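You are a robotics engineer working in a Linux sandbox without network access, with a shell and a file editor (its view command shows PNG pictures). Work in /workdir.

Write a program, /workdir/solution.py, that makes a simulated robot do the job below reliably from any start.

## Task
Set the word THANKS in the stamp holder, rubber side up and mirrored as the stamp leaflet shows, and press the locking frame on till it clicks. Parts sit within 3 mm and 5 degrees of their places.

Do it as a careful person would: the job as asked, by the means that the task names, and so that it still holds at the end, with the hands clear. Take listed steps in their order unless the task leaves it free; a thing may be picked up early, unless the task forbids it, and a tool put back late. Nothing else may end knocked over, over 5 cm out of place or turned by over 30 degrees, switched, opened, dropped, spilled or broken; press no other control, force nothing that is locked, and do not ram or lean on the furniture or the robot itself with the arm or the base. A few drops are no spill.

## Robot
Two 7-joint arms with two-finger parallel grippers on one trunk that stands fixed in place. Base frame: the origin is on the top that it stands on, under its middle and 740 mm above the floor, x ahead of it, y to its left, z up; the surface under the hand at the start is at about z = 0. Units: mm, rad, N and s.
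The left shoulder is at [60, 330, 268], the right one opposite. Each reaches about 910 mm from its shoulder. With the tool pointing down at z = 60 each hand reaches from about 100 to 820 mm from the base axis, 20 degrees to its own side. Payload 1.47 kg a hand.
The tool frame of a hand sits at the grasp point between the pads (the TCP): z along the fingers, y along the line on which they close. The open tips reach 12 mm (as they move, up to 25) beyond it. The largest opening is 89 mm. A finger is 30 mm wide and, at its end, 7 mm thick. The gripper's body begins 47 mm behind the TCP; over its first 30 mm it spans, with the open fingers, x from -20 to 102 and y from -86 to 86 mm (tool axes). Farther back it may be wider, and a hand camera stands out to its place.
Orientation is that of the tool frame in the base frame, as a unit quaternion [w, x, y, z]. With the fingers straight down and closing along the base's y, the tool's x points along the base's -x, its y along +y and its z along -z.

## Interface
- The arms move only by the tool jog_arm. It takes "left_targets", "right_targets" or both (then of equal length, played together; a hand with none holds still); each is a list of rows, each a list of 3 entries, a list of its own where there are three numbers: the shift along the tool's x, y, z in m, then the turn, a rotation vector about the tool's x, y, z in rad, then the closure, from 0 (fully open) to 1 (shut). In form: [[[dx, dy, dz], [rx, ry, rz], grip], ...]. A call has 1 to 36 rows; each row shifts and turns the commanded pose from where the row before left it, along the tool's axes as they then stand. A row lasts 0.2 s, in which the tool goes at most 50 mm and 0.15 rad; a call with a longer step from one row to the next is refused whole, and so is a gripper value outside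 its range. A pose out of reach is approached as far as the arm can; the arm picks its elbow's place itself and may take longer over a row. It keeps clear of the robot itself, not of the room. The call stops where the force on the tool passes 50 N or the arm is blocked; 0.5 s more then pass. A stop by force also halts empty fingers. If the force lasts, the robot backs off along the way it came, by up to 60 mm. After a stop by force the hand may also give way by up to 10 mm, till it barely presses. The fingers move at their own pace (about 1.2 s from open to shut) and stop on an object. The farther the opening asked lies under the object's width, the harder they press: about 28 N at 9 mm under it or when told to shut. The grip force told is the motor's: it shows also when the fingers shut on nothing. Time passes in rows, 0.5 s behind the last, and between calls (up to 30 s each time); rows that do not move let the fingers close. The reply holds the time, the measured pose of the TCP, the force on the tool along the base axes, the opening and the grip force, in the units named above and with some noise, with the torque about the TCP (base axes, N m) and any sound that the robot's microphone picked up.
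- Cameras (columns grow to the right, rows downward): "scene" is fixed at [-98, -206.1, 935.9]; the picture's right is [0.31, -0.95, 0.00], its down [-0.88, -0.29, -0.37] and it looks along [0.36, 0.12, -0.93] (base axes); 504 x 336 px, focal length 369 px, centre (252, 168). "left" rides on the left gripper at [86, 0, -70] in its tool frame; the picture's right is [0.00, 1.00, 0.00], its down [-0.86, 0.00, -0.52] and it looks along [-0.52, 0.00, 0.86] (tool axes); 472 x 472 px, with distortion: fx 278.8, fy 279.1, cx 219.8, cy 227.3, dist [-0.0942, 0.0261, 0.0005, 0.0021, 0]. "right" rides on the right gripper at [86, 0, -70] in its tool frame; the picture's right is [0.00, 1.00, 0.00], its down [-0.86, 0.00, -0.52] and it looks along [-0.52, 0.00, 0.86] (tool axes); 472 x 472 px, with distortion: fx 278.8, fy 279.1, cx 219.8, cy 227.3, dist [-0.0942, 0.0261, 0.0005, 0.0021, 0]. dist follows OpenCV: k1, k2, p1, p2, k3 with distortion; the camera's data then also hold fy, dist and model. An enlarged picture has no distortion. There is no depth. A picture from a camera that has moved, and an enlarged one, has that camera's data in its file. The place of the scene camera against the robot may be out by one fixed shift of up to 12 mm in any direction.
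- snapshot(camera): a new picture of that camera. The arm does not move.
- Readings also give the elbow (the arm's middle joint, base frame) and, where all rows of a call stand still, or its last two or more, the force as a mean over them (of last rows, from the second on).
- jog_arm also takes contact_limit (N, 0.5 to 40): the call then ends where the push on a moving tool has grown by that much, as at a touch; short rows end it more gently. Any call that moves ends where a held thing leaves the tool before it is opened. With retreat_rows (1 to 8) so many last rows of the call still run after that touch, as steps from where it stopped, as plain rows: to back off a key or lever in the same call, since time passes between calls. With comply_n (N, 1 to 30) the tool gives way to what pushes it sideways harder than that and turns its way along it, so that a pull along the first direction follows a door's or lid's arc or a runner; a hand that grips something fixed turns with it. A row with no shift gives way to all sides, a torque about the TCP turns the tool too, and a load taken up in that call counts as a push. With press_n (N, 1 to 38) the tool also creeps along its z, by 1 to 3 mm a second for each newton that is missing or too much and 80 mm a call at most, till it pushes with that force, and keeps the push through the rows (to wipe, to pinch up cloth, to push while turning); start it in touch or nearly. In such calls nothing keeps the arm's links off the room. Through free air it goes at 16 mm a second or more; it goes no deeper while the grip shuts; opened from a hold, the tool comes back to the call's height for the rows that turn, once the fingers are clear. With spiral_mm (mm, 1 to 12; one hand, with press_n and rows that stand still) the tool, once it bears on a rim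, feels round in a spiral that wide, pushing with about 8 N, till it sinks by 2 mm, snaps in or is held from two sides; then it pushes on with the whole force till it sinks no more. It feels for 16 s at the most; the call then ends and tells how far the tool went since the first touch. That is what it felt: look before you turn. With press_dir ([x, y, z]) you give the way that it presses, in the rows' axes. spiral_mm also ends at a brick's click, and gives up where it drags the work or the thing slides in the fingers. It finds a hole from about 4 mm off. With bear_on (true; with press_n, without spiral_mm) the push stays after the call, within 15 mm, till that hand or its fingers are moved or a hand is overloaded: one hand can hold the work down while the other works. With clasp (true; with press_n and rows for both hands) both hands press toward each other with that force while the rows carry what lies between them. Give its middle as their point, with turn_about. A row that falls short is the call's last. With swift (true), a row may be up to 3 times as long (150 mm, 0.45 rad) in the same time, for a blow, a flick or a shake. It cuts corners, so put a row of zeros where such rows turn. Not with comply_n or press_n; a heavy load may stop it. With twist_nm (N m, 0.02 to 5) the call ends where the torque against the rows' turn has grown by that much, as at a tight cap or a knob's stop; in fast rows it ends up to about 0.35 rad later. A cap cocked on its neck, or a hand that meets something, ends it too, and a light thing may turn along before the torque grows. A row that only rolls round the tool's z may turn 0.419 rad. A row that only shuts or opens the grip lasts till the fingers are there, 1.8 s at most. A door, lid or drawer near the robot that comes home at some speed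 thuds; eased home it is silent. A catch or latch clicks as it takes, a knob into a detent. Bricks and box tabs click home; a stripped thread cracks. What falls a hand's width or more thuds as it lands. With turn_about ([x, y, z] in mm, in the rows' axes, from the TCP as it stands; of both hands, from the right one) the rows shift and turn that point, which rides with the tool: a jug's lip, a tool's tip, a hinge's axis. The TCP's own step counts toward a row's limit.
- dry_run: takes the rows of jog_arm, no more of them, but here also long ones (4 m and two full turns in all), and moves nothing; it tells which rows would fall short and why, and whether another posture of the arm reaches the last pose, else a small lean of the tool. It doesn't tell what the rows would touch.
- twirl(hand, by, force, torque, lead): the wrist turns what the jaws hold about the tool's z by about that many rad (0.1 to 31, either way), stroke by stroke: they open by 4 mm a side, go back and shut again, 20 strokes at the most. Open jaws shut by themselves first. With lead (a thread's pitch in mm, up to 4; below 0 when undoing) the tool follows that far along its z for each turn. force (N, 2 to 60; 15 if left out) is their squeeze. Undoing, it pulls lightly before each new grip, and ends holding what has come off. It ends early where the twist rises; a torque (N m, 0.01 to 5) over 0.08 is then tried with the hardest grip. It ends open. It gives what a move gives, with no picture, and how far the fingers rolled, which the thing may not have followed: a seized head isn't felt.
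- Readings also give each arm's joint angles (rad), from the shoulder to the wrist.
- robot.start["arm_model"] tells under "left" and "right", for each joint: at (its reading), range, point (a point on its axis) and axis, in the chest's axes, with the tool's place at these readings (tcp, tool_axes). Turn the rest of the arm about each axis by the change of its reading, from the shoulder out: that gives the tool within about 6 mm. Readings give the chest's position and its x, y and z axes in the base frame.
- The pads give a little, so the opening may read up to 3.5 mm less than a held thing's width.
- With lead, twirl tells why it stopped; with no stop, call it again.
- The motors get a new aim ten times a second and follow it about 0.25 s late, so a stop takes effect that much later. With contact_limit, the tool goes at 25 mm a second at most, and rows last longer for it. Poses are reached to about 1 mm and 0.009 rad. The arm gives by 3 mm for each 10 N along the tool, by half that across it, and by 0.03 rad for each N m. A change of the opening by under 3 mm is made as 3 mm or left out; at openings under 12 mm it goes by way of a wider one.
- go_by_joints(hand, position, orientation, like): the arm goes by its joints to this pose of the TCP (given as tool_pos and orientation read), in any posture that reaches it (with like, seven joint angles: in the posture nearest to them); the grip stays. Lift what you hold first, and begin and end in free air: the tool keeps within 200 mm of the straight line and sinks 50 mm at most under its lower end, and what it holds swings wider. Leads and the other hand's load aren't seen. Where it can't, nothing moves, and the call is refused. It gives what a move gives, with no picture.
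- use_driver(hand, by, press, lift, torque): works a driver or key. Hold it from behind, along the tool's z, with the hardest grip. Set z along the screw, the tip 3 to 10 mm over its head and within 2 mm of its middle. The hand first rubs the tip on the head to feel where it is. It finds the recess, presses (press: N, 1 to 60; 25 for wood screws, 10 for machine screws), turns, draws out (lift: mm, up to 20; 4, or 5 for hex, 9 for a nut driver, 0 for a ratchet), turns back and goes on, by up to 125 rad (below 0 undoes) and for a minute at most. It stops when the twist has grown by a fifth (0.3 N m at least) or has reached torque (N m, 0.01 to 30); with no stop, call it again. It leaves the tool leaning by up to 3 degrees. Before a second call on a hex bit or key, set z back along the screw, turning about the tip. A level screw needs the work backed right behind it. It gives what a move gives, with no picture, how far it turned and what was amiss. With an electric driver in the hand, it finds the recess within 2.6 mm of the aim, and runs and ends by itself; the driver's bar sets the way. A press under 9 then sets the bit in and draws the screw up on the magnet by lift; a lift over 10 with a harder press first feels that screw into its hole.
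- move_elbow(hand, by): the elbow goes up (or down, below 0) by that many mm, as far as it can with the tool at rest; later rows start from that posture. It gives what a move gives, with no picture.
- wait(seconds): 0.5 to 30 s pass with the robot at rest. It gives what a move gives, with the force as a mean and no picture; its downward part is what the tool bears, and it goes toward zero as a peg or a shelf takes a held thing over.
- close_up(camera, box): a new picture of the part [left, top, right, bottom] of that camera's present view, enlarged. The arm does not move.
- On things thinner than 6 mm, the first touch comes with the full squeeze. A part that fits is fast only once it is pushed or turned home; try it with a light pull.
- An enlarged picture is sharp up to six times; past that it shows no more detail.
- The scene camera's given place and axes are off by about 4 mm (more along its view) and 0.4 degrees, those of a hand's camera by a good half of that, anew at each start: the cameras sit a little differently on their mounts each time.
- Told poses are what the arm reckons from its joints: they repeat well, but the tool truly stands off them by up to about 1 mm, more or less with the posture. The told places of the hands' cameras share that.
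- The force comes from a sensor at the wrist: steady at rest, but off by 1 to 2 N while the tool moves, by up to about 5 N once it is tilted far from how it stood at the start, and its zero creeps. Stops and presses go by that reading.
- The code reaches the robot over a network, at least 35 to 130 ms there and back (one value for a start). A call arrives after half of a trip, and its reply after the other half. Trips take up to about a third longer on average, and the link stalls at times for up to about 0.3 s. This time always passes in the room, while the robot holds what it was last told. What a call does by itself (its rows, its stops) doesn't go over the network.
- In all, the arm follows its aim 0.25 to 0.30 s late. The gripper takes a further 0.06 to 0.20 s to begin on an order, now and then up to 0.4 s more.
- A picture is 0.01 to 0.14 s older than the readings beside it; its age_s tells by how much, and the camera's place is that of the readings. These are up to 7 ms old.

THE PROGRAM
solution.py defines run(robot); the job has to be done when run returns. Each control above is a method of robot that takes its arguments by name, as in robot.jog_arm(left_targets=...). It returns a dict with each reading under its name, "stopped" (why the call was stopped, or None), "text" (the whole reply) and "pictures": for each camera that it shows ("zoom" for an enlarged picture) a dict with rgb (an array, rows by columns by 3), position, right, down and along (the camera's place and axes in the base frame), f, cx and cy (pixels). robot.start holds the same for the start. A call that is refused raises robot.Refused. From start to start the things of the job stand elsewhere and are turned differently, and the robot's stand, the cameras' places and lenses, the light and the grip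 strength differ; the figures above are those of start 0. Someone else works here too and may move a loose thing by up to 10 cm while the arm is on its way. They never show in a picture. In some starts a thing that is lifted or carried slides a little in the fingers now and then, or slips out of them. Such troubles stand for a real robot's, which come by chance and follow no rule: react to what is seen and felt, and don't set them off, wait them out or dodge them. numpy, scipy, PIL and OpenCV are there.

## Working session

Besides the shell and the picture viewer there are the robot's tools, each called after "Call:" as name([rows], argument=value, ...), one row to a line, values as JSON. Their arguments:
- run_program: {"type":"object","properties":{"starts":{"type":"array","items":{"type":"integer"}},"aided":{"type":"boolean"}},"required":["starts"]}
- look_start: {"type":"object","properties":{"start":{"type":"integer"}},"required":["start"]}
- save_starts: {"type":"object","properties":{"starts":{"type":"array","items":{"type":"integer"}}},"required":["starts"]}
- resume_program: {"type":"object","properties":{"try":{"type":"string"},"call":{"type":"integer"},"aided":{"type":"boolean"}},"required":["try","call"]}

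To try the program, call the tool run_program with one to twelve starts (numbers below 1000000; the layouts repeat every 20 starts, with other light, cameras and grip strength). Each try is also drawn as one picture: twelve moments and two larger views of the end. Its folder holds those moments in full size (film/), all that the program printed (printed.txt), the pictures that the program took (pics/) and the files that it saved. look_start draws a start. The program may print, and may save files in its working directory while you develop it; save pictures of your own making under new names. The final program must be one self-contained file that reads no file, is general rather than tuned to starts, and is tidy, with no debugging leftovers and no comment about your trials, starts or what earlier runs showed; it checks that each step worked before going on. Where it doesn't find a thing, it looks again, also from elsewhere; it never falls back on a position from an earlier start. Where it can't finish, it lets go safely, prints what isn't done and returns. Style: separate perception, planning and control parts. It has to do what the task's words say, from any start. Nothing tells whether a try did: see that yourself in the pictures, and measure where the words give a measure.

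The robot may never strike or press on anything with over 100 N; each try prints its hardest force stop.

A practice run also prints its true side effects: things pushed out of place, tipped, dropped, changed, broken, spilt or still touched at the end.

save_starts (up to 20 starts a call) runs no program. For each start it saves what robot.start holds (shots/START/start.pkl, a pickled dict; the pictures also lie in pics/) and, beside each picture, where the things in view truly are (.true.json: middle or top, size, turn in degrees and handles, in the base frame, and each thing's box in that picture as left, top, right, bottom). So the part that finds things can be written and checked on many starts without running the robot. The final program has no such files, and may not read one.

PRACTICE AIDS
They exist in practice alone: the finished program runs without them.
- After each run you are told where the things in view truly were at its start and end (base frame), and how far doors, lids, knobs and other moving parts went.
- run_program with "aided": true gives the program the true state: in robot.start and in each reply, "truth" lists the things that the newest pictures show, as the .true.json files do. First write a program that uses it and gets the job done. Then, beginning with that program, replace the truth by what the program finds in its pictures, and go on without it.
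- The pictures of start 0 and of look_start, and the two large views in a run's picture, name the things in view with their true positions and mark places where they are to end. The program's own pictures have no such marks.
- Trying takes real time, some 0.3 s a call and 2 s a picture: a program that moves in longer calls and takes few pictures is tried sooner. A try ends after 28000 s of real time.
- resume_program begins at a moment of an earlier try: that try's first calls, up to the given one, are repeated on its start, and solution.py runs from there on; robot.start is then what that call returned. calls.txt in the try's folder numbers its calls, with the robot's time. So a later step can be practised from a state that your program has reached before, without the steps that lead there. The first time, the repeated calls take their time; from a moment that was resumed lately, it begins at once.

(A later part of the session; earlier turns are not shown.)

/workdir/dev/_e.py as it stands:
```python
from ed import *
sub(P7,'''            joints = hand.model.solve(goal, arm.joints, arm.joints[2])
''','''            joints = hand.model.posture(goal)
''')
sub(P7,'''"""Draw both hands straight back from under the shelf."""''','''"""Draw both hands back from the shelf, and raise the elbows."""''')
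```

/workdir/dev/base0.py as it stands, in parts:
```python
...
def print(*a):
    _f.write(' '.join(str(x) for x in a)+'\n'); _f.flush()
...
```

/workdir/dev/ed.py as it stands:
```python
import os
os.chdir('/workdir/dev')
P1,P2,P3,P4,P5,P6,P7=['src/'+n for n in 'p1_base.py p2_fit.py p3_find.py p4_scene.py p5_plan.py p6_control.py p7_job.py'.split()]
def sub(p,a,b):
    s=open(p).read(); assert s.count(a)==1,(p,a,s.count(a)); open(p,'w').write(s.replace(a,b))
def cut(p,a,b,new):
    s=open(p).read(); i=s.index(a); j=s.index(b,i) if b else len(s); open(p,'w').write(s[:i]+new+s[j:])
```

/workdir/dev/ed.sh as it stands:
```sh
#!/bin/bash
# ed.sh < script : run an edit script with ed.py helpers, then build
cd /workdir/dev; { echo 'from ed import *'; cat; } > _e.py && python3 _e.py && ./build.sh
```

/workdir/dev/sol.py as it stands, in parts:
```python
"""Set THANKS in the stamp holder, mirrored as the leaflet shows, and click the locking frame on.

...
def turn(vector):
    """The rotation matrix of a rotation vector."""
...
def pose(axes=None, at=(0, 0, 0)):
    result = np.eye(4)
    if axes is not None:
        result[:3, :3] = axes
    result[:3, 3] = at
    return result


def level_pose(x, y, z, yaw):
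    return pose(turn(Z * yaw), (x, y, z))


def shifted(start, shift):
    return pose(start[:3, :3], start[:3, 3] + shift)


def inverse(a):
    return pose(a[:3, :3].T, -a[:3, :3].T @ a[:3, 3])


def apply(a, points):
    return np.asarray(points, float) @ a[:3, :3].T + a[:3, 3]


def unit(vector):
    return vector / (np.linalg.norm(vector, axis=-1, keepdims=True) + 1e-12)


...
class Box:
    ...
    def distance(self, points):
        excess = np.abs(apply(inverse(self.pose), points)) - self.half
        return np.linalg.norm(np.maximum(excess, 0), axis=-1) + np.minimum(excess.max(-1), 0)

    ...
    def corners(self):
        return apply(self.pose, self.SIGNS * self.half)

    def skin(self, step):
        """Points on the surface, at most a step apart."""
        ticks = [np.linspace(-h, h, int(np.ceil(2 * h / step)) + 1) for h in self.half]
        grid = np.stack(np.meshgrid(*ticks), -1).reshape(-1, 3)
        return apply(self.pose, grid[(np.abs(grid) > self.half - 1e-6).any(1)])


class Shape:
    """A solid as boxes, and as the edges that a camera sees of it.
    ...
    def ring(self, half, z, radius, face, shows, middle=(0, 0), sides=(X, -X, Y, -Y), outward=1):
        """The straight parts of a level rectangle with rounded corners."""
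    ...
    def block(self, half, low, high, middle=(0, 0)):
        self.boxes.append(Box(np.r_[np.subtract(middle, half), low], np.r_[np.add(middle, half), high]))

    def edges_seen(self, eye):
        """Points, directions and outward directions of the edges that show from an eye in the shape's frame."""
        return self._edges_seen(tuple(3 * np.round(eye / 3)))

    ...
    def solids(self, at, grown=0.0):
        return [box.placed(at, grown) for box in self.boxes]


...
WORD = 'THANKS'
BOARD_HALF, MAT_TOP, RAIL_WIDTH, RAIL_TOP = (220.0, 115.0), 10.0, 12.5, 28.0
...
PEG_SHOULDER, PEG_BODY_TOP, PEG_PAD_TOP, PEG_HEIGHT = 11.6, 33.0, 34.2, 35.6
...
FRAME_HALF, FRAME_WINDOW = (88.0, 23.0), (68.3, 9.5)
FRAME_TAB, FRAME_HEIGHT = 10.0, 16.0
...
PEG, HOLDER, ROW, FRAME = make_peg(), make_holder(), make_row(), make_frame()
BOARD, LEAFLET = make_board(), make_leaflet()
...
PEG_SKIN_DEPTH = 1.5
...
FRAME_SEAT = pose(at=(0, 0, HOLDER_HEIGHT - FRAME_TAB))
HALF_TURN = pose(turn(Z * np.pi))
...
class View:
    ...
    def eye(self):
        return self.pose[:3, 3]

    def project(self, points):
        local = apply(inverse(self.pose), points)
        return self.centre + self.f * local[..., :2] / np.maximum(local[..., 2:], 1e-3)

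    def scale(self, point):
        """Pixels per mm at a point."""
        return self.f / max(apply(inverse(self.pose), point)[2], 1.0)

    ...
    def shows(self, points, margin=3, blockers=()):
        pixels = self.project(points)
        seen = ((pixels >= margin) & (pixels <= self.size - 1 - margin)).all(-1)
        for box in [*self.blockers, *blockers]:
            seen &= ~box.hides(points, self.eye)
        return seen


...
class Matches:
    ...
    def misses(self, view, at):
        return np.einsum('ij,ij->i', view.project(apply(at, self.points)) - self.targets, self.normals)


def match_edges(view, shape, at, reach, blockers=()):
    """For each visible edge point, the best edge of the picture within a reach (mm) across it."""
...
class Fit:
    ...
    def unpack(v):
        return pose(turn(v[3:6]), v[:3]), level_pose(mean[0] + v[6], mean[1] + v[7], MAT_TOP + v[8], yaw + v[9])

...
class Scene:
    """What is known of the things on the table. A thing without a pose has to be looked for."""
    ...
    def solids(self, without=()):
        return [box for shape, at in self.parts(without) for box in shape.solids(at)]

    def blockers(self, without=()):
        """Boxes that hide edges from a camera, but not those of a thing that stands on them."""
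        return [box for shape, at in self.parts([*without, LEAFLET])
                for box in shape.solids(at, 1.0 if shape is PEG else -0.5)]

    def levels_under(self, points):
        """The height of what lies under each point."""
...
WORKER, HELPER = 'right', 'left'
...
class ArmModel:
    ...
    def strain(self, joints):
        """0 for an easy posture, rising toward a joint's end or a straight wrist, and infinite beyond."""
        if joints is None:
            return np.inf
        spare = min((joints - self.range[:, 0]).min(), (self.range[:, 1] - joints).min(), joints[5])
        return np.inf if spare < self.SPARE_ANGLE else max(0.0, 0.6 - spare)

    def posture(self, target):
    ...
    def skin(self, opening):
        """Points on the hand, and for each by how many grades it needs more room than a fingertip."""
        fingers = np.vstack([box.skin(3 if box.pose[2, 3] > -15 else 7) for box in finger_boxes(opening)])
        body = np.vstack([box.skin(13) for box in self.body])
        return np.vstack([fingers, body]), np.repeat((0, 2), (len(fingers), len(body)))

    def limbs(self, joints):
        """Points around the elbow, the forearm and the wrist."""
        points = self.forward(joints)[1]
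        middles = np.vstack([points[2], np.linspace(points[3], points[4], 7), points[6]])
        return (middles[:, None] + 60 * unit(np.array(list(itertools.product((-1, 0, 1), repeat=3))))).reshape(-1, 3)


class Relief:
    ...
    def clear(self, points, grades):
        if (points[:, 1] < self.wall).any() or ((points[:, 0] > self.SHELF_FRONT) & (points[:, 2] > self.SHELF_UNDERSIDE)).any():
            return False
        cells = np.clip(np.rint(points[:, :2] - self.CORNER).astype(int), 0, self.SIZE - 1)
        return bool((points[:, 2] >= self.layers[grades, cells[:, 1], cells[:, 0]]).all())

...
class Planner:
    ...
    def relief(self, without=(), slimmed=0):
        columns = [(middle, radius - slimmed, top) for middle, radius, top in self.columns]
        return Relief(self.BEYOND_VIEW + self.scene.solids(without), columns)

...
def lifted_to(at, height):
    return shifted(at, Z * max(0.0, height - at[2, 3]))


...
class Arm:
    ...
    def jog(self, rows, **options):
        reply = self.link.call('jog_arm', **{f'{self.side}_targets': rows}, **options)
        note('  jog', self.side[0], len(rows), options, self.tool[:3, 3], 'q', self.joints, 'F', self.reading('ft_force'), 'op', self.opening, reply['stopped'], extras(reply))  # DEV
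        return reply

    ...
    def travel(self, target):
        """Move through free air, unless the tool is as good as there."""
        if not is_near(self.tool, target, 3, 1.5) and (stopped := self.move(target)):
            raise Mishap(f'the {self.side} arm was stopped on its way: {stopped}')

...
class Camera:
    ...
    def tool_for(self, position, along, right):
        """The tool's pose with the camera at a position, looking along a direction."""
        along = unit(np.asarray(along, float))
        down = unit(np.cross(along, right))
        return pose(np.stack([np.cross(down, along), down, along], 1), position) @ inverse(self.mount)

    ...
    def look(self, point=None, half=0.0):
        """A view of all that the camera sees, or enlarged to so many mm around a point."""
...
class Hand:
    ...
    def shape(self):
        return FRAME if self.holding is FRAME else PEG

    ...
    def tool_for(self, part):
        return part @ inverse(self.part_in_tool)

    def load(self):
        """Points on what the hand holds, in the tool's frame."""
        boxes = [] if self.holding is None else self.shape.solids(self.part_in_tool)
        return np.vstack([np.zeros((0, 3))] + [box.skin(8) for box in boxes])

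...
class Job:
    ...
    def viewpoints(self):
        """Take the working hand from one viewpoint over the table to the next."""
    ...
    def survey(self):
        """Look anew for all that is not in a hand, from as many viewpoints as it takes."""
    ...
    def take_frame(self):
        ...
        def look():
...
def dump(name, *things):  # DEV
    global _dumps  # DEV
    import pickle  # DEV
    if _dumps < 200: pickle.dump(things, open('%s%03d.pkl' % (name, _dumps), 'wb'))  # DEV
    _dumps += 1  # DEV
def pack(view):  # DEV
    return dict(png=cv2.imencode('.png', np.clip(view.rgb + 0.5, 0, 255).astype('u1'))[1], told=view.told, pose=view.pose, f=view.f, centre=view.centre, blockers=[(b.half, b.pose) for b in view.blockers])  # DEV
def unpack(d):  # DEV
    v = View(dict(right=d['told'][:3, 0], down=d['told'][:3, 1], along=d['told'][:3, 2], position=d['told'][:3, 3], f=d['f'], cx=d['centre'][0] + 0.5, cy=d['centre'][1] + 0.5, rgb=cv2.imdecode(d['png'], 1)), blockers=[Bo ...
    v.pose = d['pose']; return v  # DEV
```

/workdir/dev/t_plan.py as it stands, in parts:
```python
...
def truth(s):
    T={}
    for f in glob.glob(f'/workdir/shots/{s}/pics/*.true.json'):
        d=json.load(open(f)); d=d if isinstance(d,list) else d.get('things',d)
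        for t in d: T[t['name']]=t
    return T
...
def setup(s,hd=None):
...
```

View /workdir/dev/a.png

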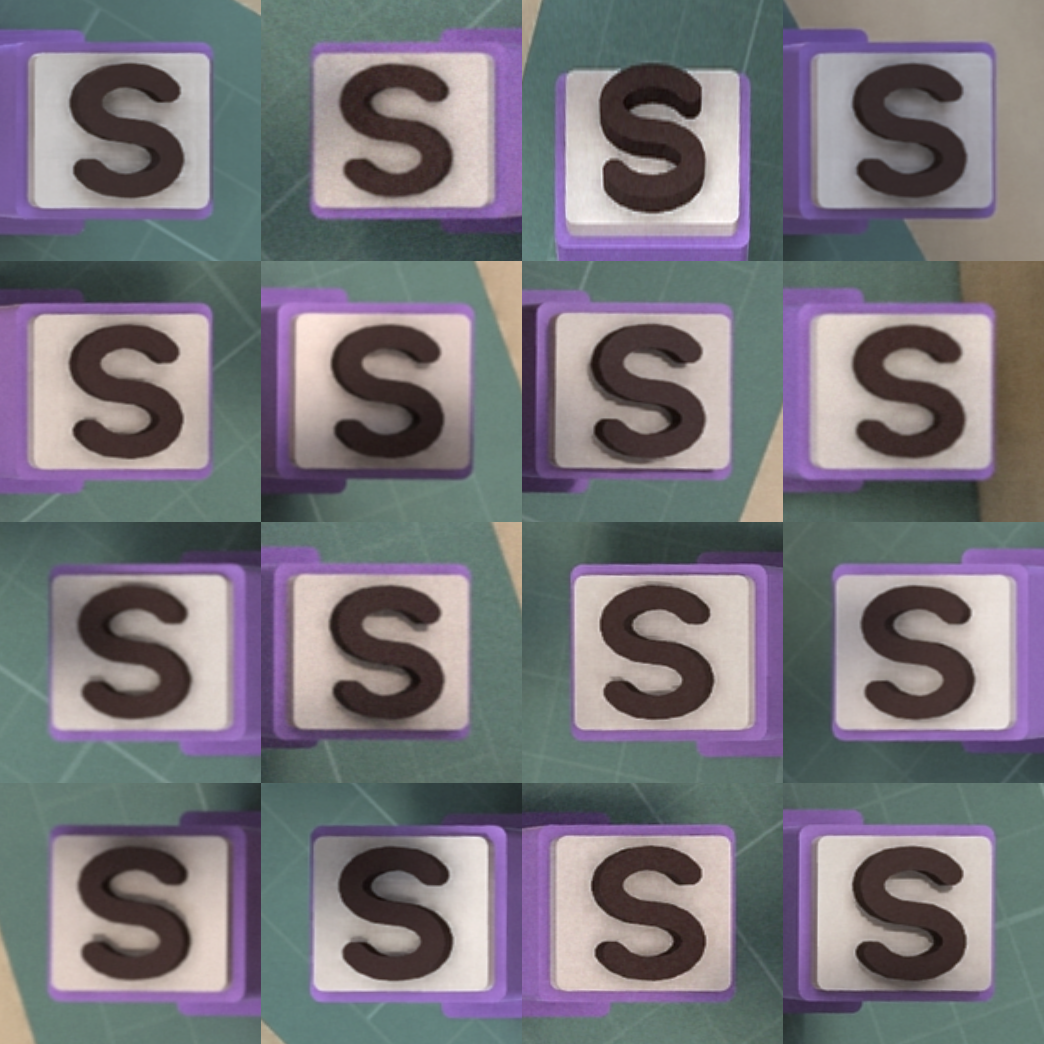

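```bash
cd /workdir; for d in runs/02[1-8]_start*; do n=$(grep -c "left the tool" $d/log.txt); h=$(grep -c "^hover" $d/log.txt); m=$(grep -c "MISHAP" $d/log.txt); sl=$(grep "^held" $d/log.txt | awk '{gsub(/[\[\]]/," "); if ($2*$2+$4*$4>2.2) c++} END{print c+0}'); echo -n "${d#runs/}:slip$n/slide$sl/hov$h/m$m  "; done; echo; grep -H "left the tool" runs/02[1-8]_start*/log.txt | cut -c1-210; grep -h "^held" runs/02[5-8]_start*/log.txt | awk '{gsub(/[\[\]]/," "); if ($2*$2+$4*$4>2.2 || $6*$6>6) print}' | head -30
```

```text
021_start0:slip0/slide0/hov3/m9  021_start11:slip0/slide0/hov26/m10  021_start13:slip0/slide1/hov15/m2  021_start14:slip0/slide0/hov1/m10  021_start19:slip4/slide1/hov10/m11  021_start3:slip1/slide0/hov1/m10  021_start7:slip0/slide0/hov3/m10  021_start9:slip4/slide5/hov11/m11  022_start0:slip0/slide0/hov7/m10  022_start11:slip0/slide0/hov2/m10  022_start14:slip0/slide0/hov5/m7  022_start3:slip0/slide0/hov3/m8  022_start7:slip0/slide0/hov8/m11  022_start9:slip2/slide4/hov8/m10  023_start14:slip0/slide0/hov0/m0  024_start11:slip0/slide0/hov0/m0  024_start14:slip0/slide0/hov0/m0  025_start0:slip0/slide0/hov7/m0  025_start11:slip0/slide1/hov7/m8  025_start14:slip1/slide1/hov11/m0  025_start3:slip0/slide1/hov8/m0  025_start7:slip0/slide0/hov11/m1  025_start9:slip0/slide2/hov8/m0  026_start21:slip0/slide0/hov0/m10  026_start22:slip1/slide0/hov9/m0  026_start28:slip0/slide0/hov10/m0  026_start31:slip0/slide3/hov15/m1  026_start33:slip0/slide3/hov10/m5  026_start35:slip1/slide0/hov8/m0  026_start37:slip1/slide0/hov8/m1  026_start38:slip0/slide0/hov0/m10  026_start39:slip0/slide0/hov0/m10  027_start21:slip1/slide1/hov6/m0  027_start24:slip0/slide0/hov0/m10  027_start25:slip0/slide0/hov6/m0  027_start26:slip0/slide0/hov0/m10  027_start30:slip0/slide0/hov0/m10  027_start33:slip0/slide3/hov8/m0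  027_start38:slip0/slide0/hov0/m10  027_start39:slip0/slide0/hov10/m1  028_start24:slip1/slide0/hov6/m0  028_start26:slip1/slide0/hov6/m1  028_start30:slip1/slide0/hov8/m1  028_start32:slip1/slide0/hov9/m1  028_start36:slip1/slide2/hov7/m2  028_start38:slip0/slide2/hov8/m0  
runs/021_start19/log.txt:  jog r 1 {} [319.1 129.5 125.3] q [0.86 0.53 0.02 1.64 0.41 1.32 0.77] F [0.0, 0.3, 0.4] op 0.00 stopped in row 1 (right hand): the held thing left the tool; the commanded pose is now 
runs/021_start19/log.txt:MISHAP the right arm was stopped on its way: stopped in row 1 (right hand): the held thing left the tool; the commanded pose is now the measured one
runs/021_start19/log.txt:  swing r [393.2  -1.5 124.7] q [ 0.74  0.13  0.04  2.2   0.01  0.81 -0.8 ] [-0.04 -0.    0.04  0.    0.01  0.   -0.01] stopped (right hand): the held thing left the tool; the commanded
runs/021_start19/log.txt:MISHAP the right arm was stopped on its way: stopped (right hand): the held thing left the tool; the commanded pose is now the measured one
runs/021_start3/log.txt:  jog r 3 {} [168.6 214.2  87.8] q [ 1.35  0.42 -0.    1.92  0.12  0.76  1.98] F [0.0, 0.4, -0.3] op 0.00 stopped in row 3 (right hand): the held thing left the tool; the commanded pose 
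runs/021_start9/log.txt:  jog r 1 {} [ 208.8 -143.8  115. ] q [ 0.87 -0.51  0.04  2.84  0.    0.98 -0.07] F [0.1, 0.0, -0.2] op 0.00 stopped in row 1 (right hand): the held thing left the tool; the commanded po
runs/021_start9/log.txt:  swing l [297.3 164.7 209.8] q [-0.03 -0.22 -0.03  2.55  0.81  1.57 -2.49] [ 0.03  0.   -0.03 -0.   -0.   -0.    0.  ] stopped (left hand): the held thing left the tool; the commanded p
runs/021_start9/log.txt:MISHAP the left arm was stopped on its way: stopped (left hand): the held thing left the tool; the commanded pose is now the measured one
runs/021_start9/log.txt:  jog r 3 {} [206.9   0.6  99.2] q [ 1.07 -0.14  0.08  2.61  0.02  0.67 -0.43] F [-0.1, -0.3, -0.1] op 25.30 stopped in row 3 (right hand): the held thing left the tool; the commanded po
runs/022_start9/log.txt:  swing r [247.6  45.  208.9] q [ 1.04 -0.17  0.08  2.29 -0.02  0.99 -0.9 ] [ 0.23  0.27  0.08  0.28 -0.2  -0.61  1.48] stopped (right hand): the held thing left the tool; the commanded 
runs/022_start9/log.txt:MISHAP the right arm was stopped on its way: stopped (right hand): the held thing left the tool; the commanded pose is now the measured one
runs/025_start14/log.txt:  jog r 3 {} [208.1  48.3 102.9] q [ 1.06 -0.01  0.13  2.45  0.    0.7  -0.38] F [-0.1, 0.0, -0.7] op 23.70 stopped in row 3 (right hand): the held thing left the tool; the commanded po
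runs/026_start22/log.txt:  jog r 3 {} [307.4  -0.   91.1] q [ 0.88  0.04  0.04  2.43 -0.    0.67 -0.64] F [-0.2, 0.2, 0.1] op 24.10 stopped in row 2 (right hand): the held thing left the tool; the commanded pos
runs/026_start35/log.txt:  jog r 3 {} [310.4 -99.7  88.6] q [ 0.68 -0.18  0.07  2.69  0.03  0.63 -0.84] F [0.0, 0.1, 0.0] op 21.60 stopped in row 2 (right hand): the held thing left the tool; the commanded pose
runs/026_start37/log.txt:  jog r 3 {} [307.3  49.9  85.2] q [ 0.92  0.17  0.07  2.29 -0.01  0.68 -0.56] F [0.1, -0.1, -0.1] op 33.10 stopped in row 2 (right hand): the held thing left the tool; the commanded po
runs/027_start21/log.txt:  jog r 3 {} [308.1  98.8  98.1] q [ 0.97  0.26  0.07  2.12 -0.03  0.77 -0.49] F [0.4, 0.0, -0.3] op 24.90 stopped in row 3 (right hand): the held thing left the tool; the commanded pos
runs/028_start24/log.txt:  jog r 3 {} [307.2  -0.2  98.3] q [ 0.84  0.02  0.09  2.43 -0.    0.69 -0.66] F [0.3, -0.8, 0.3] op 24.10 stopped in row 3 (right hand): the held thing left the tool; the commanded pos
runs/028_start26/log.txt:  jog r 1 {} [393.9  -0.7 100.2] q [ 0.76  0.18  0.02  2.22 -0.01  0.74 -0.82] F [0.1, 0.5, 0.2] op 0.00 stopped in row 1 (right hand): the held thing left the tool; the commanded pose 
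runs/028_start30/log.txt:  jog r 3 {} [308.3 -50.4  90.3] q [ 0.75 -0.07  0.09  2.57  0.01  0.65 -0.74] F [0.4, 0.1, -0.3] op 24.40 stopped in row 2 (right hand): the held thing left the tool; the commanded pos
runs/028_start32/log.txt:  jog r 3 {} [308.3  50.7  87.1] q [ 0.9   0.17  0.1   2.28 -0.04  0.69 -0.54] F [-1.1, -0.4, 1.1] op 25.10 stopped in row 2 (right hand): the held thing left the tool; the commanded po
runs/028_start36/log.txt:  jog r 3 {} [226.7  48.6 115.3] q [ 1.11 -0.02  0.04  2.42  0.01  0.73 -1.03] F [0.5, -0.8, 0.0] op 0.00 stopped in row 3 (right hand): the held thing left the tool; the commanded pose
held  -1.    0.31  2.33    0.01  0.28 -0.07  0.93 141
held  0.61 0.05 3.18    0.06  4.19 -0.15  0.99 120
held  -1.09  0.73  1.06   -0.11  0.14  0.42  0.81 154
held  0.23 0.05 2.93   -0.07  0.12 -0.02  0.99 177
held  -2.35 -0.5   3.32   -0.09  7.15  0.03  0.86 131
held  -0.92  0.06  1.93   0.04 0.22 0.21  0.87 152
held  -1.    0.33  1.27   -0.02  0.07  0.06  0.96 160
held  -1.38 -0.01  0.95   -0.22  0.12 -0.07  0.74 579
held   0.05 -0.1   2.88    0.17 -0.03  0.04  0.96 166
held  -3.15 -0.04  3.     -0.03  1.18  0.02  0.94 131
held  -0.03 -0.04  3.37     -0.21   -1.05 -179.86  0.93 165
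held  0.23 0.09 2.72   -0.12  0.07 -0.12  0.96 170
held  0.09 0.08 3.19   -0.11  0.12  0.23  0.98 159
held  0.55 0.01 3.42   -0.09  4.65 -0.05  0.92 130
held  -0.07  0.12  3.3    -0.19  0.02  0.06  0.90 156
held   0.27 -0.16  3.61   -0.09  0.11  0.04  0.98 149
held   0.1  -0.05  2.57    0.11 -0.08  0.22  0.99 147
held  -1.57  0.08  1.9     0.09  1.17 -0.17  0.90 134
held  0.07 0.16 2.27   -0.31  0.01 -0.19  0.91 163
```

```bash
cd /workdir/dev; cat exp.sh; cat build.sh; grep -n "seated? S" ../runs/028_start24/log.txt; awk '{print}' ../runs/028_start24/calls.txt | sed -n '318,345p' | tr '\n' ';'; grep -n "left the tool" -B8 -A22 ../runs/028_start26/log.txt | grep -v snap | cut -c1-170 | head -30; python - <<'E'
import pickle,json
st=pickle.load(open('/workdir/shots/4/start.pkl','rb')); print(st.keys()); 
a=[pickle.load(open(f'/workdir/shots/{s}/start.pkl','rb'))['arm_model']['right'] for s in (4,5)]
print(a[0]['at'],a[1]['at'])
print(json.load(open('/workdir/shots/4/pics/000_scene.true.json'))[:1] if isinstance(json.load(open('/workdir/shots/4/pics/000_scene.true.json')),list) else 0)
E
```

```text
#!/bin/bash
cd /workdir/dev; ./build.sh; cat $1 >> ../solution.py
#!/bin/bash
# build.sh: dev build -> sol.py and ../solution.py ; build.sh final: strip DEV lines
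cd /workdir/dev; cat src/p*.py > sol.py
if [ "$1" = final ]; then grep -v '# DEV$' sol.py > ../solution.py; else cp sol.py ../solution.py; fi
254:seated? S [-0.2  -0.04  0.42] 0.90
264:seated? S [ 0.1  -0.08  0.78] 0.88
318 320.2 s go_by_joints;319 320.2 s dry_run;320 321.0 s jog_arm;321 322.1 s wait;322 322.1 s close_up;323 323.0 s jog_arm;324 325.4 s jog_arm;325 327.4 s jog_arm;326 328.6 s jog_arm;327 329.6 s wait;328 329.7 s close_up;329 329.8 s close_up;330 336.0 s dry_run;331 336.1 s dry_run;332 337.4 s jog_arm;333 339.2 s go_by_joints;334 339.2 s dry_run;335 340.8 s jog_arm;336 341.9 s wait;337 341.9 s close_up;338 342.0 s close_up;339 349.9 s jog_arm;340 351.0 s wait;341 351.0 s close_up;342 351.1 s close_up;343 358.4 s jog_arm;344 359.4 s wait;345 360.6 s jog_arm;274-  jog r 1 {} [393.1  -0.2  98.9] q [ 0.77  0.18  0.01  2.22 -0.    0.73 -0.83] F [0.3, 0.8, 0.3] op 59.60 None 
276-frame [394.5  -0.7  10. ] [  0.    -0.   -87.87] 1.00 509
277-  jog r 1 {} [394.8  -0.5  85.4] q [ 0.77  0.21  0.01  2.22 -0.    0.71 -0.82] F [0.1, 0.5, 0.6] op 59.60 None 
278-  jog r 9 {'contact_limit': 5} [394.2  -0.9  43.5] q [ 0.76  0.3   0.01  2.24 -0.01  0.59 -0.82] F [0.2, 0.6, 0.5] op 59.60 None 
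279-  jog r 1 {} [394.2  -1.   43.6] q [ 0.76  0.3   0.01  2.24 -0.01  0.59 -0.82] F [0.4, 0.8, 0.7] op 46.00 None 
280-  jog r 3 {} [393.7  -1.1  98.8] q [ 0.76  0.18  0.02  2.22 -0.01  0.74 -0.82] F [0.2, 0.7, -0.2] op 45.20 None 
281-MISHAP the part slipped out of the fingers
282:  jog r 1 {} [393.9  -0.7 100.2] q [ 0.76  0.18  0.02  2.22 -0.01  0.74 -0.82] F [0.1, 0.5, 0.2] op 0.00 stopped in row 1 (right hand): the held thing left the tool; 
283-  jog r 1 {} [393.9  -0.7 100. ] q [ 0.76  0.18  0.02  2.22 -0.01  0.74 -0.82] F [0.2, 0.6, 0.0] op 88.80 None 
284-  jog r 1 {} [393.6  -0.8 105.5] q [ 0.76  0.17  0.02  2.21 -0.01  0.76 -0.82] F [0.0, 0.7, 0.1] op 88.80 None 
285-  swing r [259.3  40.  200.8] q [ 1.04 -0.14  0.03  2.27  0.    1.   -0.82] [-0.03 -0.01  0.03  0.01  0.   -0.01  0.  ] None 
286-  swing r [260.  -56.6 389. ] q [ 0.81 -0.44 -0.    2.01  0.17  1.59 -2.38] [ 0. -0. -0.  0.  0. -0. -0.] None 
287-bar True 0.58 [450.39  87.12  32.  ]
289-holder False [307.37  -0.63  10.88] [ -0.     0.06 -89.82] 0.96 253
290-bar False 0.89 [393.36   1.07  26.  ]
292-frame [393.59   0.07  10.  ] [ -0.    -0.   -87.95] 0.99 533
293-survey {} [307.37  -0.63  10.88] 0
294-  jog r 1 {} [260.  -56.6 388.7] q [ 0.82 -0.44 -0.    2.01  0.17  1.59 -2.38] F [0.2, 0.3, 0.2] op 60.00 None 
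295-  swing r [259.8  40.3 200. ] q [ 1.01 -0.13  0.06  2.27  0.01  1.   -0.83] [-0.06  0.    0.06 -0.    0.    0.   -0.01] None 
296-  swing r [393.9  -0.5 104.9] q [ 0.84  0.17 -0.07  2.21  0.02  0.76 -0.84] [ 0.06  0.   -0.06 -0.    0.02  0.   -0.02] None 
297-  jog r 1 {} [392.9   1.   98.2] q [ 0.85  0.18 -0.06  2.22  0.01  0.73 -0.83] F [0.1, 0.6, 0.3] op 60.00 None 
299-frame [394.8   -0.23  10.  ] [  0.     0.   -87.91] 1.00 509
300-  jog r 1 {} [395.2  -0.7  85.6] q [ 0.84  0.21 -0.06  2.22  0.02  0.71 -0.85] F [-0.2, 0.5, 0.2] op 60.00 None 
301-  jog r 9 {'contact_limit': 5} [394.7  -0.1  42.9] q [ 0.83  0.31 -0.05  2.25  0.03  0.58 -0.85] F [0.2, 0.5, 0.4] op 60.00 None 
302-  jog r 1 {} [394.7  -0.2  43. ] q [ 0.83  0.31 -0.05  2.25  0.03  0.58 -0.85] F [0.3, 0.2, 0.7] op 46.00 None 
303-  jog r 3 {} [394.4   0.2  98.3] q [ 0.82  0.18 -0.04  2.22  0.02  0.73 -0.84] F [0.2, 0.2, 0.1] op 46.00 None 
dict_keys(['stopped', 'text', 'clock', 'left_tool_pos', 'left_orientation', 'left_ft_force', 'left_torque', 'left_opening', 'left_gripper_force', 'left_joint angles', 'left_elbow', 'right_tool_pos', 'right_orientation', 'right_ft_force', 'right_torque', 'right_opening', 'right_gripper_force', 'right_joint angles', 'right_elbow', 'chest position', 'chest axes', 'pictures', 'arm_model'])
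[1.04859, -0.48642, -0.39968, 2.16334, -0.18326, 1.43309, -2.42304] [1.34722, -0.64909, -0.82292, 2.25828, -0.46792, 1.38143, -2.40978]
0
```

```bash
cd /workdir/dev; cat > t20.py <<'E'
from t_plan import *
import sol
print(truth(4)['locking frame']); print(truth(4)['stamp holder'])
D=[]
for f in sorted(glob.glob('/workdir/runs/02[78]_start*/held*.pkl')):
    pv,name,tool,exp,v,fit=pickle.load(open(f,'rb'))
    if name=='F':
        sc=Scene(); vars(sc).update(v); D.append((f,[unpack(p) for p in pv],tool,fit,sc.blockers([BOARD])))
print(len(D))
# signed residual per edge class, in mm, outward positive
res=collections.defaultdict(list)
for f,views,tool,at,bl in D[::2]:
    for view in views:
        m=match_edges(view,FRAME,at,0.9,bl)
        if not len(m.points): continue
        mm=-m.misses(view,at)/np.array([view.scale(p) for p in apply(at,m.points)])
        for p,r,s in zip(m.points,mm,m.strength):
            if s<4: continue
            k=('end' if abs(abs(p[0])-88)<.01 else 'side' if abs(abs(p[1])-23)<.01 else 'wend' if abs(abs(p[0])-68.3)<.01 else 'wside', p[2], 'near' if p[0]*np.sign((inverse(tool)@at)[0,0])>0 else 'far')
            res[k].append(r)
for k,r in sorted(res.items()): print(k,len(r),np.round(np.percentile(r,[25,50,75]),2).tolist())
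f,views,tool,at,bl=D[0]
ims=[]
for view in views:
    im=np.clip(view.rgb,0,255).astype('u1')[:,:,::-1].copy()
    w=apply(at,FRAME.edges_seen(apply(inverse(at),view.eye))[0]); w=w[view.shows(w,blockers=bl)]
    for q in view.project(w): cv2.circle(im,(int(q[0]*16),int(q[1]*16)),16,(0,0,255),-1,cv2.LINE_AA,4)
    ims.append(im)
cv2.imwrite('a.png',np.hstack(ims))
E
timeout 300 python t20.py
```

```text
{'name': 'locking frame', 'centre': [410.0, -66.0, 18.0], 'size': [176.0, 46.0, 16.0], 'yaw': 85.0, 'tilt': 0, 'foot_top_z': [10.0, 26.0], 'box': [-34, 110, 92, 163]}
{'name': 'stamp holder', 'centre': [309.0, 0.0, 21.0], 'size': [168.0, 46.0, 22.0], 'yaw': -90.0, 'tilt': 0, 'foot_top_z': [10.0, 32.0], 'box': [-31, 15, 127, 72]}
30
('end', np.float64(16.0), 'far') 281 [-0.06, -0.03, -0.02]
('end', np.float64(16.0), 'near') 260 [-0.01, -0.01, 0.0]
('side', np.float64(16.0), 'far') 954 [-0.01, 0.0, 0.02]
('side', np.float64(16.0), 'near') 1255 [-0.01, -0.0, 0.01]
('wend', np.float64(10.0), 'far') 104 [-0.07, 0.07, 0.4]
('wend', np.float64(16.0), 'far') 131 [-0.08, -0.05, -0.02]
('wend', np.float64(16.0), 'near') 135 [-0.26, -0.22, -0.15]
('wside', np.float64(10.0), 'far') 1132 [-0.09, -0.04, -0.02]
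('wside', np.float64(10.0), 'near') 1419 [-0.57, -0.11, -0.03]
('wside', np.float64(16.0), 'far') 1044 [0.11, 0.46, 0.59]
('wside', np.float64(16.0), 'near') 1474 [-0.01, 0.03, 0.34]
```

View /workdir/dev/a.png

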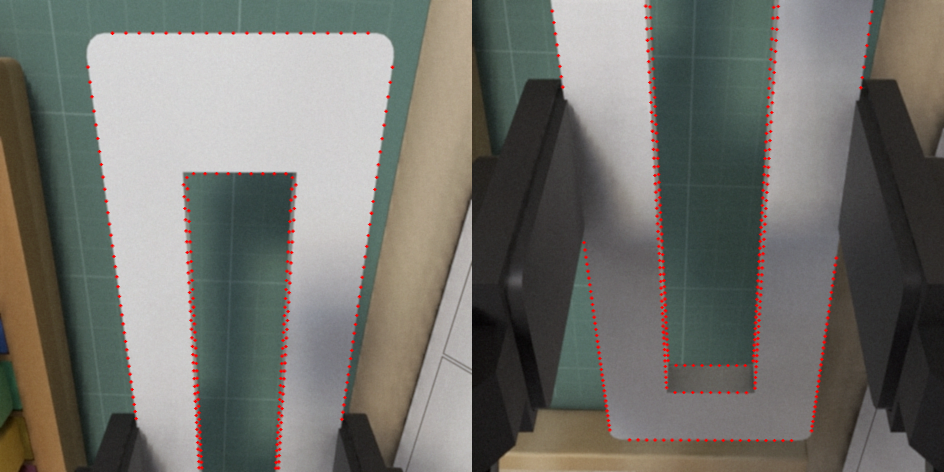

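```bash
cd /workdir; grep -ho "heard:[^/]*" runs/02[1-8]_start*/log.txt | sort | uniq -c; grep -h "frame height" runs/02[78]*/log.txt | tr '\n' ' '; echo; grep -h "^held" runs/02[78]*/log.txt | awk '$NF>300{printf "%s ", $(NF-1)}'; echo; sed -n '296,318p' runs/028_start24/calls.txt | tr '\n' ';'
cd dev; python - <<'E'
import pickle
st=pickle.load(open('/workdir/shots/4/start.pkl','rb'))
open('x_common.py','w').write('''
ARM_MODEL = %r
def resumed_job(robot, cls=None):
    robot.start.setdefault('arm_model', ARM_MODEL)
    robot.start['pictures'] = {side: robot.snapshot(camera=side)['pictures'][side] for side in ('left', 'right')}
    job = (cls or Job)(robot)
    job.scene.seated = set(WORD)
    job.hands[HELPER].parked = True
    return job
def true_frame(job):
    for t in job.link.readings.get('truth', []):
        if 'frame' in t['name']: return t
def drop_frame(job, offset, along=0.0, speed=30.0):
    hand, scene = job.worker, job.scene
    arm = hand.arm
    arm.travel(lifted_to(arm.tool, 105))
    goal = hand.tool_for(scene.holder @ FRAME_SEAT @ pose(at=(along, offset, 0)) @ (np.eye(4) if hand.part_in_tool[0, 0] < 0 else HALF_TURN))
    goal[2, 3] = 105
    way = unit((scene.holder[:3, 3] - arm.tool[:3, 3]) * (1, 1, 0))
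    arm.travel(shifted(goal, -way * speed * 2))
    rows = arm.rows([shifted(goal, way * speed * k) for k in (-1, 0, 1)])
    for row in rows[1:]: row[2] = 0.3
    arm.closure = 0.3
    arm.jog(rows)
    hand.holding = None
''' % st['arm_model'])
E
cat > x_drop.py <<'E'
def run(robot):
    import random, time
    job = resumed_job(robot)
    scene = job.scene
    scene.holder = level_pose(309, 0, MAT_TOP, -np.pi/2)
    job.survey()
    job.word_checked = True
    rng = random.Random(time.time())
    for k in range(6):
        job.take_frame()
        offset, along, speed = rng.uniform(5, 50), rng.uniform(-25, 25), rng.uniform(3, 25)
        drop_frame(job, offset, along, speed)
        views = []
        for camera in itertools.islice(job.viewpoints(), 3):
            views.append((pack(camera.look()), pack(camera.look(scene.holder[:3, 3] + (30, 0, 10), 150))))
        t = true_frame(job)
        print(round(offset), round(along), round(speed), t['centre'], t['yaw'], t['tilt'])
        dump('dropped', views, vars(scene), t)
        if t['tilt'] > 3 or t['centre'][2] > 20: break
        job.survey()
E
cat x_common.py x_drop.py > /tmp/x.py; ./exp.sh /tmp/x.py
```

```text
     21 heard: snap
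      1 heard: snap 
      2 heard: thud 
frame height 1.12 frame height -0.27 frame height 1.48 frame height 0.32 frame height 1.56 frame height -0.05 frame height 1.78 frame height 0.59 frame height 1.07 frame height -0.16 frame height 1.73 frame height 0.49 frame height 1.54 frame height -0.18 frame height 1.22 frame height 0.07 frame height 1.40 frame height 0.24 frame height 1.65 frame height 0.72 
0.73 0.75 0.79 0.72 0.72 0.71 0.78 0.77 0.77 0.79 0.76 0.77 0.64 0.72 0.75 0.78 0.77 0.80 0.70 0.70 0.71 0.76 0.78 0.79 0.79 0.79 0.82 0.82 0.79 0.82 
296 306.5 s wait;297 308.9 s jog_arm;298 309.9 s jog_arm;299 311.1 s jog_arm;300 312.1 s wait;301 312.2 s close_up;302 312.3 s close_up;303 314.0 s jog_arm;304 314.1 s dry_run;305 315.3 s go_by_joints;306 315.3 s dry_run;307 316.4 s wait;308 316.5 s close_up;309 316.5 s close_up;310 316.6 s close_up;311 316.7 s close_up;312 316.7 s close_up;313 316.8 s close_up;314 316.9 s close_up;315 318.7 s jog_arm;316 318.8 s dry_run;317 318.8 s dry_run;318 320.2 s go_by_joints;
```

```bash
cd /workdir/dev; sed -i 's/    scene.holder = level_pose(309, 0, MAT_TOP, -np.pi\/2)/    scene.holder = level_pose(309, 0, MAT_TOP, -np.pi\/2); scene.board = level_pose(327, 0, 0, -np.pi\/2)/' x_drop.py; cat x_common.py x_drop.py > /tmp/x.py; ./exp.sh /tmp/x.py
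```

```text
(no output)
```

Call:
resume_program(try="028_start24", call=307, aided=true)

```text
start 24: the program crashed; ended at 396 s after 79 calls; force stops 0; side effects: none; picture: runs/029_start24/film.png
truly, at the start (base frame, mm): pink letter peg middle [257.0, 75.0, 28.0], turned 113.0 degrees; yellow letter peg middle [359.0, -265.0, 18.0], turned -168.0 degrees; green letter peg middle [220.0, -169.0, 28.0], turned -167.0 degrees; blue letter peg middle [318.0, 176.0, 28.0], turned -64.0 degrees; orange letter peg middle [302.0, 118.0, 28.0], turned 9.0 degrees; purple letter peg middle [322.0, -127.0, 28.0], turned 78.0 degrees; locking frame middle [410.0, -66.0, 18.0], turned 85.0 degrees; stamp leaflet middle [586.0, -75.0, 133.0], turned -81.0 degrees; stamp holder middle [309.0, 0.0, 21.0], turned -90.0 degrees; stamp project board middle [327.0, 0.0, 14.0], turned -90.0 degrees
truly, at the end (base frame, mm): pink letter peg middle [310.0, -57.0, 38.0], turned -90.0 degrees; yellow letter peg middle [309.0, -34.0, 38.0], turned -90.0 degrees; green letter peg middle [309.0, -11.0, 38.0], turned -90.0 degrees; blue letter peg middle [309.0, 12.0, 38.0], turned 90.0 degrees; orange letter peg middle [309.0, 35.0, 38.0], turned -90.0 degrees; purple letter peg middle [309.0, 58.0, 38.0], turned 90.0 degrees; locking frame middle [372.0, -21.0, 18.0], turned 91.0 degrees; stamp holder middle [309.0, 0.0, 21.0], turned -90.0 degrees; stamp project board middle [327.0, 0.0, 14.0], turned -90.0 degrees; stamp leaflet middle [586.0, -75.0, 133.0], turned -81.0 degrees
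50 15 22 [372.0, -21.0, 18.0] 91.0 0
Traceback (most recent call last):
  File "solution.py", line 2257, in run
    job.take_frame()
    ~~~~~~~~~~~~~~^^
  File "solution.py", line 2059, in take_frame
    raise Mishap('no grasp was found for the frame')
<run_path>.Mishap: no grasp was found for the frame
```

```bash
cd /workdir/dev; cat > t21.py <<'E'
from t_plan import *
np.set_printoptions(precision=2)
for s in (0,4):
  sc,P,st=setup(s); rel=P.relief()
  for x,z,skew in itertools.product((280,340),(260,330),(0,)):
    for y in (0,100):
      o=[]
      for h in ('right','left'):
        m=P.models[h]; out=np.sign(m.shoulder[1]); zz=-out*Y; t=pose(np.stack([Z,np.cross(zz,Z),zz],1),(x,out*(y+25),z))
        j=m.posture(t); o.append((j, m.strain(j), j is not None and rel.clear(m.limbs(j),-1), rel.clear(apply(t,m.skin(60)[0]),-1)))
      print(s,x,z,y,*o[0],*o[1][1:])
E
timeout 100 python t21.py
```

```text
0 280 260 0 [ 0.32 -0.44 -0.    2.96  1.83  1.39 -2.54] 0.3961656251181863 True True 0.39582552596171616 True True
0 280 260 100 [-0.23 -0.46  0.    2.97  1.38  1.71 -2.53] inf True True inf True True
0 280 330 0 [ 0.35 -0.69 -0.    2.92  1.79  1.3  -2.26] 0.363797664326586 True True 0.363485802497569 True True
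0 280 330 100 [-0.26 -0.72  0.    2.94  1.41  1.77 -2.24] 0.383219539199377 True True 0.3824808187802885 True True
0 340 260 0 [ 0.24 -0.21 -0.    2.76  1.77  1.44 -2.57] 0.2014829288711838 True True 0.20111037932060005 True True
0 340 260 100 [-0.17 -0.22  0.    2.77  1.43  1.67 -2.56] 0.2142849269619055 True True 0.2136227871722881 True True
0 340 330 0 [ 0.25 -0.42 -0.    2.74  1.74  1.38 -2.33] 0.1776253971747893 True True 0.17724225390463555 True True
0 340 330 100 [-0.18 -0.44  0.    2.75  1.45  1.71 -2.32] 0.19111443319238253 True True 0.19042274123182457 True True
4 280 260 0 [ 0.32 -0.44  0.    2.96  1.83  1.39 -2.54] 0.3967794159458745 True True 0.3951405318076596 True True
4 280 260 100 [-0.24 -0.46  0.    2.97  1.38  1.71 -2.53] inf True True inf True True
4 280 330 0 [ 0.35 -0.69 -0.    2.92  1.79  1.3  -2.26] 0.36426434068863 True True 0.3626520629826401 True True
4 280 330 100 [-0.26 -0.72  0.    2.94  1.41  1.77 -2.24] 0.3827449230446688 True True 0.38237867332866393 True True
4 340 260 0 [ 0.24 -0.21 -0.    2.76  1.77  1.44 -2.57] 0.20202764839573628 True True 0.20056569228847543 True True
4 340 260 100 [-0.18 -0.22  0.    2.77  1.42  1.67 -2.56] 0.21421159897588848 True True 0.2135717449030089 True True
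4 340 330 0 [ 0.25 -0.42 -0.    2.74  1.74  1.39 -2.33] 0.17805210213305667 True True 0.1765796121127713 True True
4 340 330 100 [-0.19 -0.44  0.    2.75  1.44  1.71 -2.32] 0.19087032316520014 True True 0.1902749790641861 True True
```

```bash
cd /workdir/dev; cp -r src src_bak_ctx5a; ./ed.sh <<'E'
# ---- kit
sub(P1,'''        shape.block((1.8, 13), 0, FRAME_TAB, (sign * (FRAME_HALF[0] - 1.8), 0))
    shape.ring(FRAME_HALF, FRAME_HEIGHT, 3.0, Z, Shape.RIDGE)
    shape.ring(FRAME_HALF, FRAME_TAB, 3.0, -Z, Shape.OUTLINE)
    shape.ring(FRAME_WINDOW, FRAME_HEIGHT, 0.5, Z, Shape.RIDGE, outward=-1)
    shape.ring(FRAME_WINDOW, FRAME_TAB, 0.5, -Z, Shape.OUTLINE, outward=-1)
    return shape
''','''        shape.block((1.8, 13), 0, FRAME_TAB, (sign * (FRAME_HALF[0] - 1.8), 0))
    for z, face in ((FRAME_HEIGHT, Z), (FRAME_TAB, -Z)):
        shape.ring(FRAME_HALF, z, 3.0, face, Shape.RIDGE)
        shape.ring(FRAME_WINDOW, z, 0.5, face, Shape.RIDGE, outward=-1)
    return shape
''')
sub(P1,'''FRAME_SEAT = pose(''','''FRAME_SKIN = np.vstack([box.skin(6) for box in FRAME.solids(np.eye(4), -SKIN_DEPTH)])
FRAME_MIDDLE = Z * (FRAME_TAB + FRAME_HEIGHT) / 2
FRAME_OVER = pose(turn(X * np.pi), 2 * FRAME_MIDDLE)  # turns the frame over and leaves its plate in place
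FRAME_SEAT = pose(''')
sub(P1,'''PEG_SKIN_DEPTH = 1.5
PEG_SKIN = np.vstack([box.skin(6) for box in PEG.solids(np.eye(4), -PEG_SKIN_DEPTH)[:2]] + [Z * (PEG_HEIGHT - PEG_SKIN_DEPTH)])
''','''SKIN_DEPTH = 1.5
PEG_SKIN = np.vstack([box.skin(6) for box in PEG.solids(np.eye(4), -SKIN_DEPTH)[:2]] + [Z * (PEG_HEIGHT - SKIN_DEPTH)])
''')
# ---- scene
sub(P4,'''    def levels_under(self, points):
        """The height of what lies under each point."""
        levels = np.zeros(len(points))
        for box in self.solids(without=[*WORD, LEAFLET]):
            inside = box.distance(np.c_[points[:, :2], np.full(len(points), box.pose[2, 3])]) < 0
            levels[inside] = np.maximum(levels[inside], box.pose[2, 3] + box.half[2])
        for letter in WORD * (self.holder is not None):
''','''    def levels_under(self, points, without=WORD):
        """The height of what lies under each point."""
        levels = np.zeros(len(points))
        for box in self.solids([*without, LEAFLET]):
            inside = box.distance(np.c_[points[:, :2], np.full(len(points), box.pose[2, 3])]) < 0
            levels[inside] = np.maximum(levels[inside], box.corners()[:, 2].max())
        for letter in without if self.holder is not None else ():
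''')
E
grep -n "SKIN_DEPTH\|levels_under\|misfit" src/*.py
```

```text
src/p1_base.py:343:SKIN_DEPTH = 1.5
src/p1_base.py:344:PEG_SKIN = np.vstack([box.skin(6) for box in PEG.solids(np.eye(4), -SKIN_DEPTH)[:2]] + [Z * (PEG_HEIGHT - SKIN_DEPTH)])
src/p1_base.py:346:FRAME_SKIN = np.vstack([box.skin(6) for box in FRAME.solids(np.eye(4), -SKIN_DEPTH)])
src/p3_find.py:250:                misfit = min(scene.misfit(fit.pose), 15)
src/p3_find.py:251:                options.append((fit.support + blob.overlap(fit.pose) - 0.02 * misfit - handicap, fit))
src/p4_scene.py:30:    def levels_under(self, points, without=WORD):
src/p4_scene.py:44:        return sorted(set(np.round(self.levels_under(around))))
src/p4_scene.py:46:    def misfit(self, peg):
src/p4_scene.py:49:        return abs((points[:, 2] - self.levels_under(points)).min() - PEG_SKIN_DEPTH)
src/p4_scene.py:53:        return min(abs(angle_between(peg[:3, 2], Z) - np.arccos(rest[2, 2])) for rest in RESTS) > 0.5 * DEG or self.misfit(peg) > 1
src/p5_plan.py:375:        levels = [self.scene.levels_under(grid + 24 * (turn(Z * a) @ X)) for a in np.arange(8) * np.pi / 4]
```

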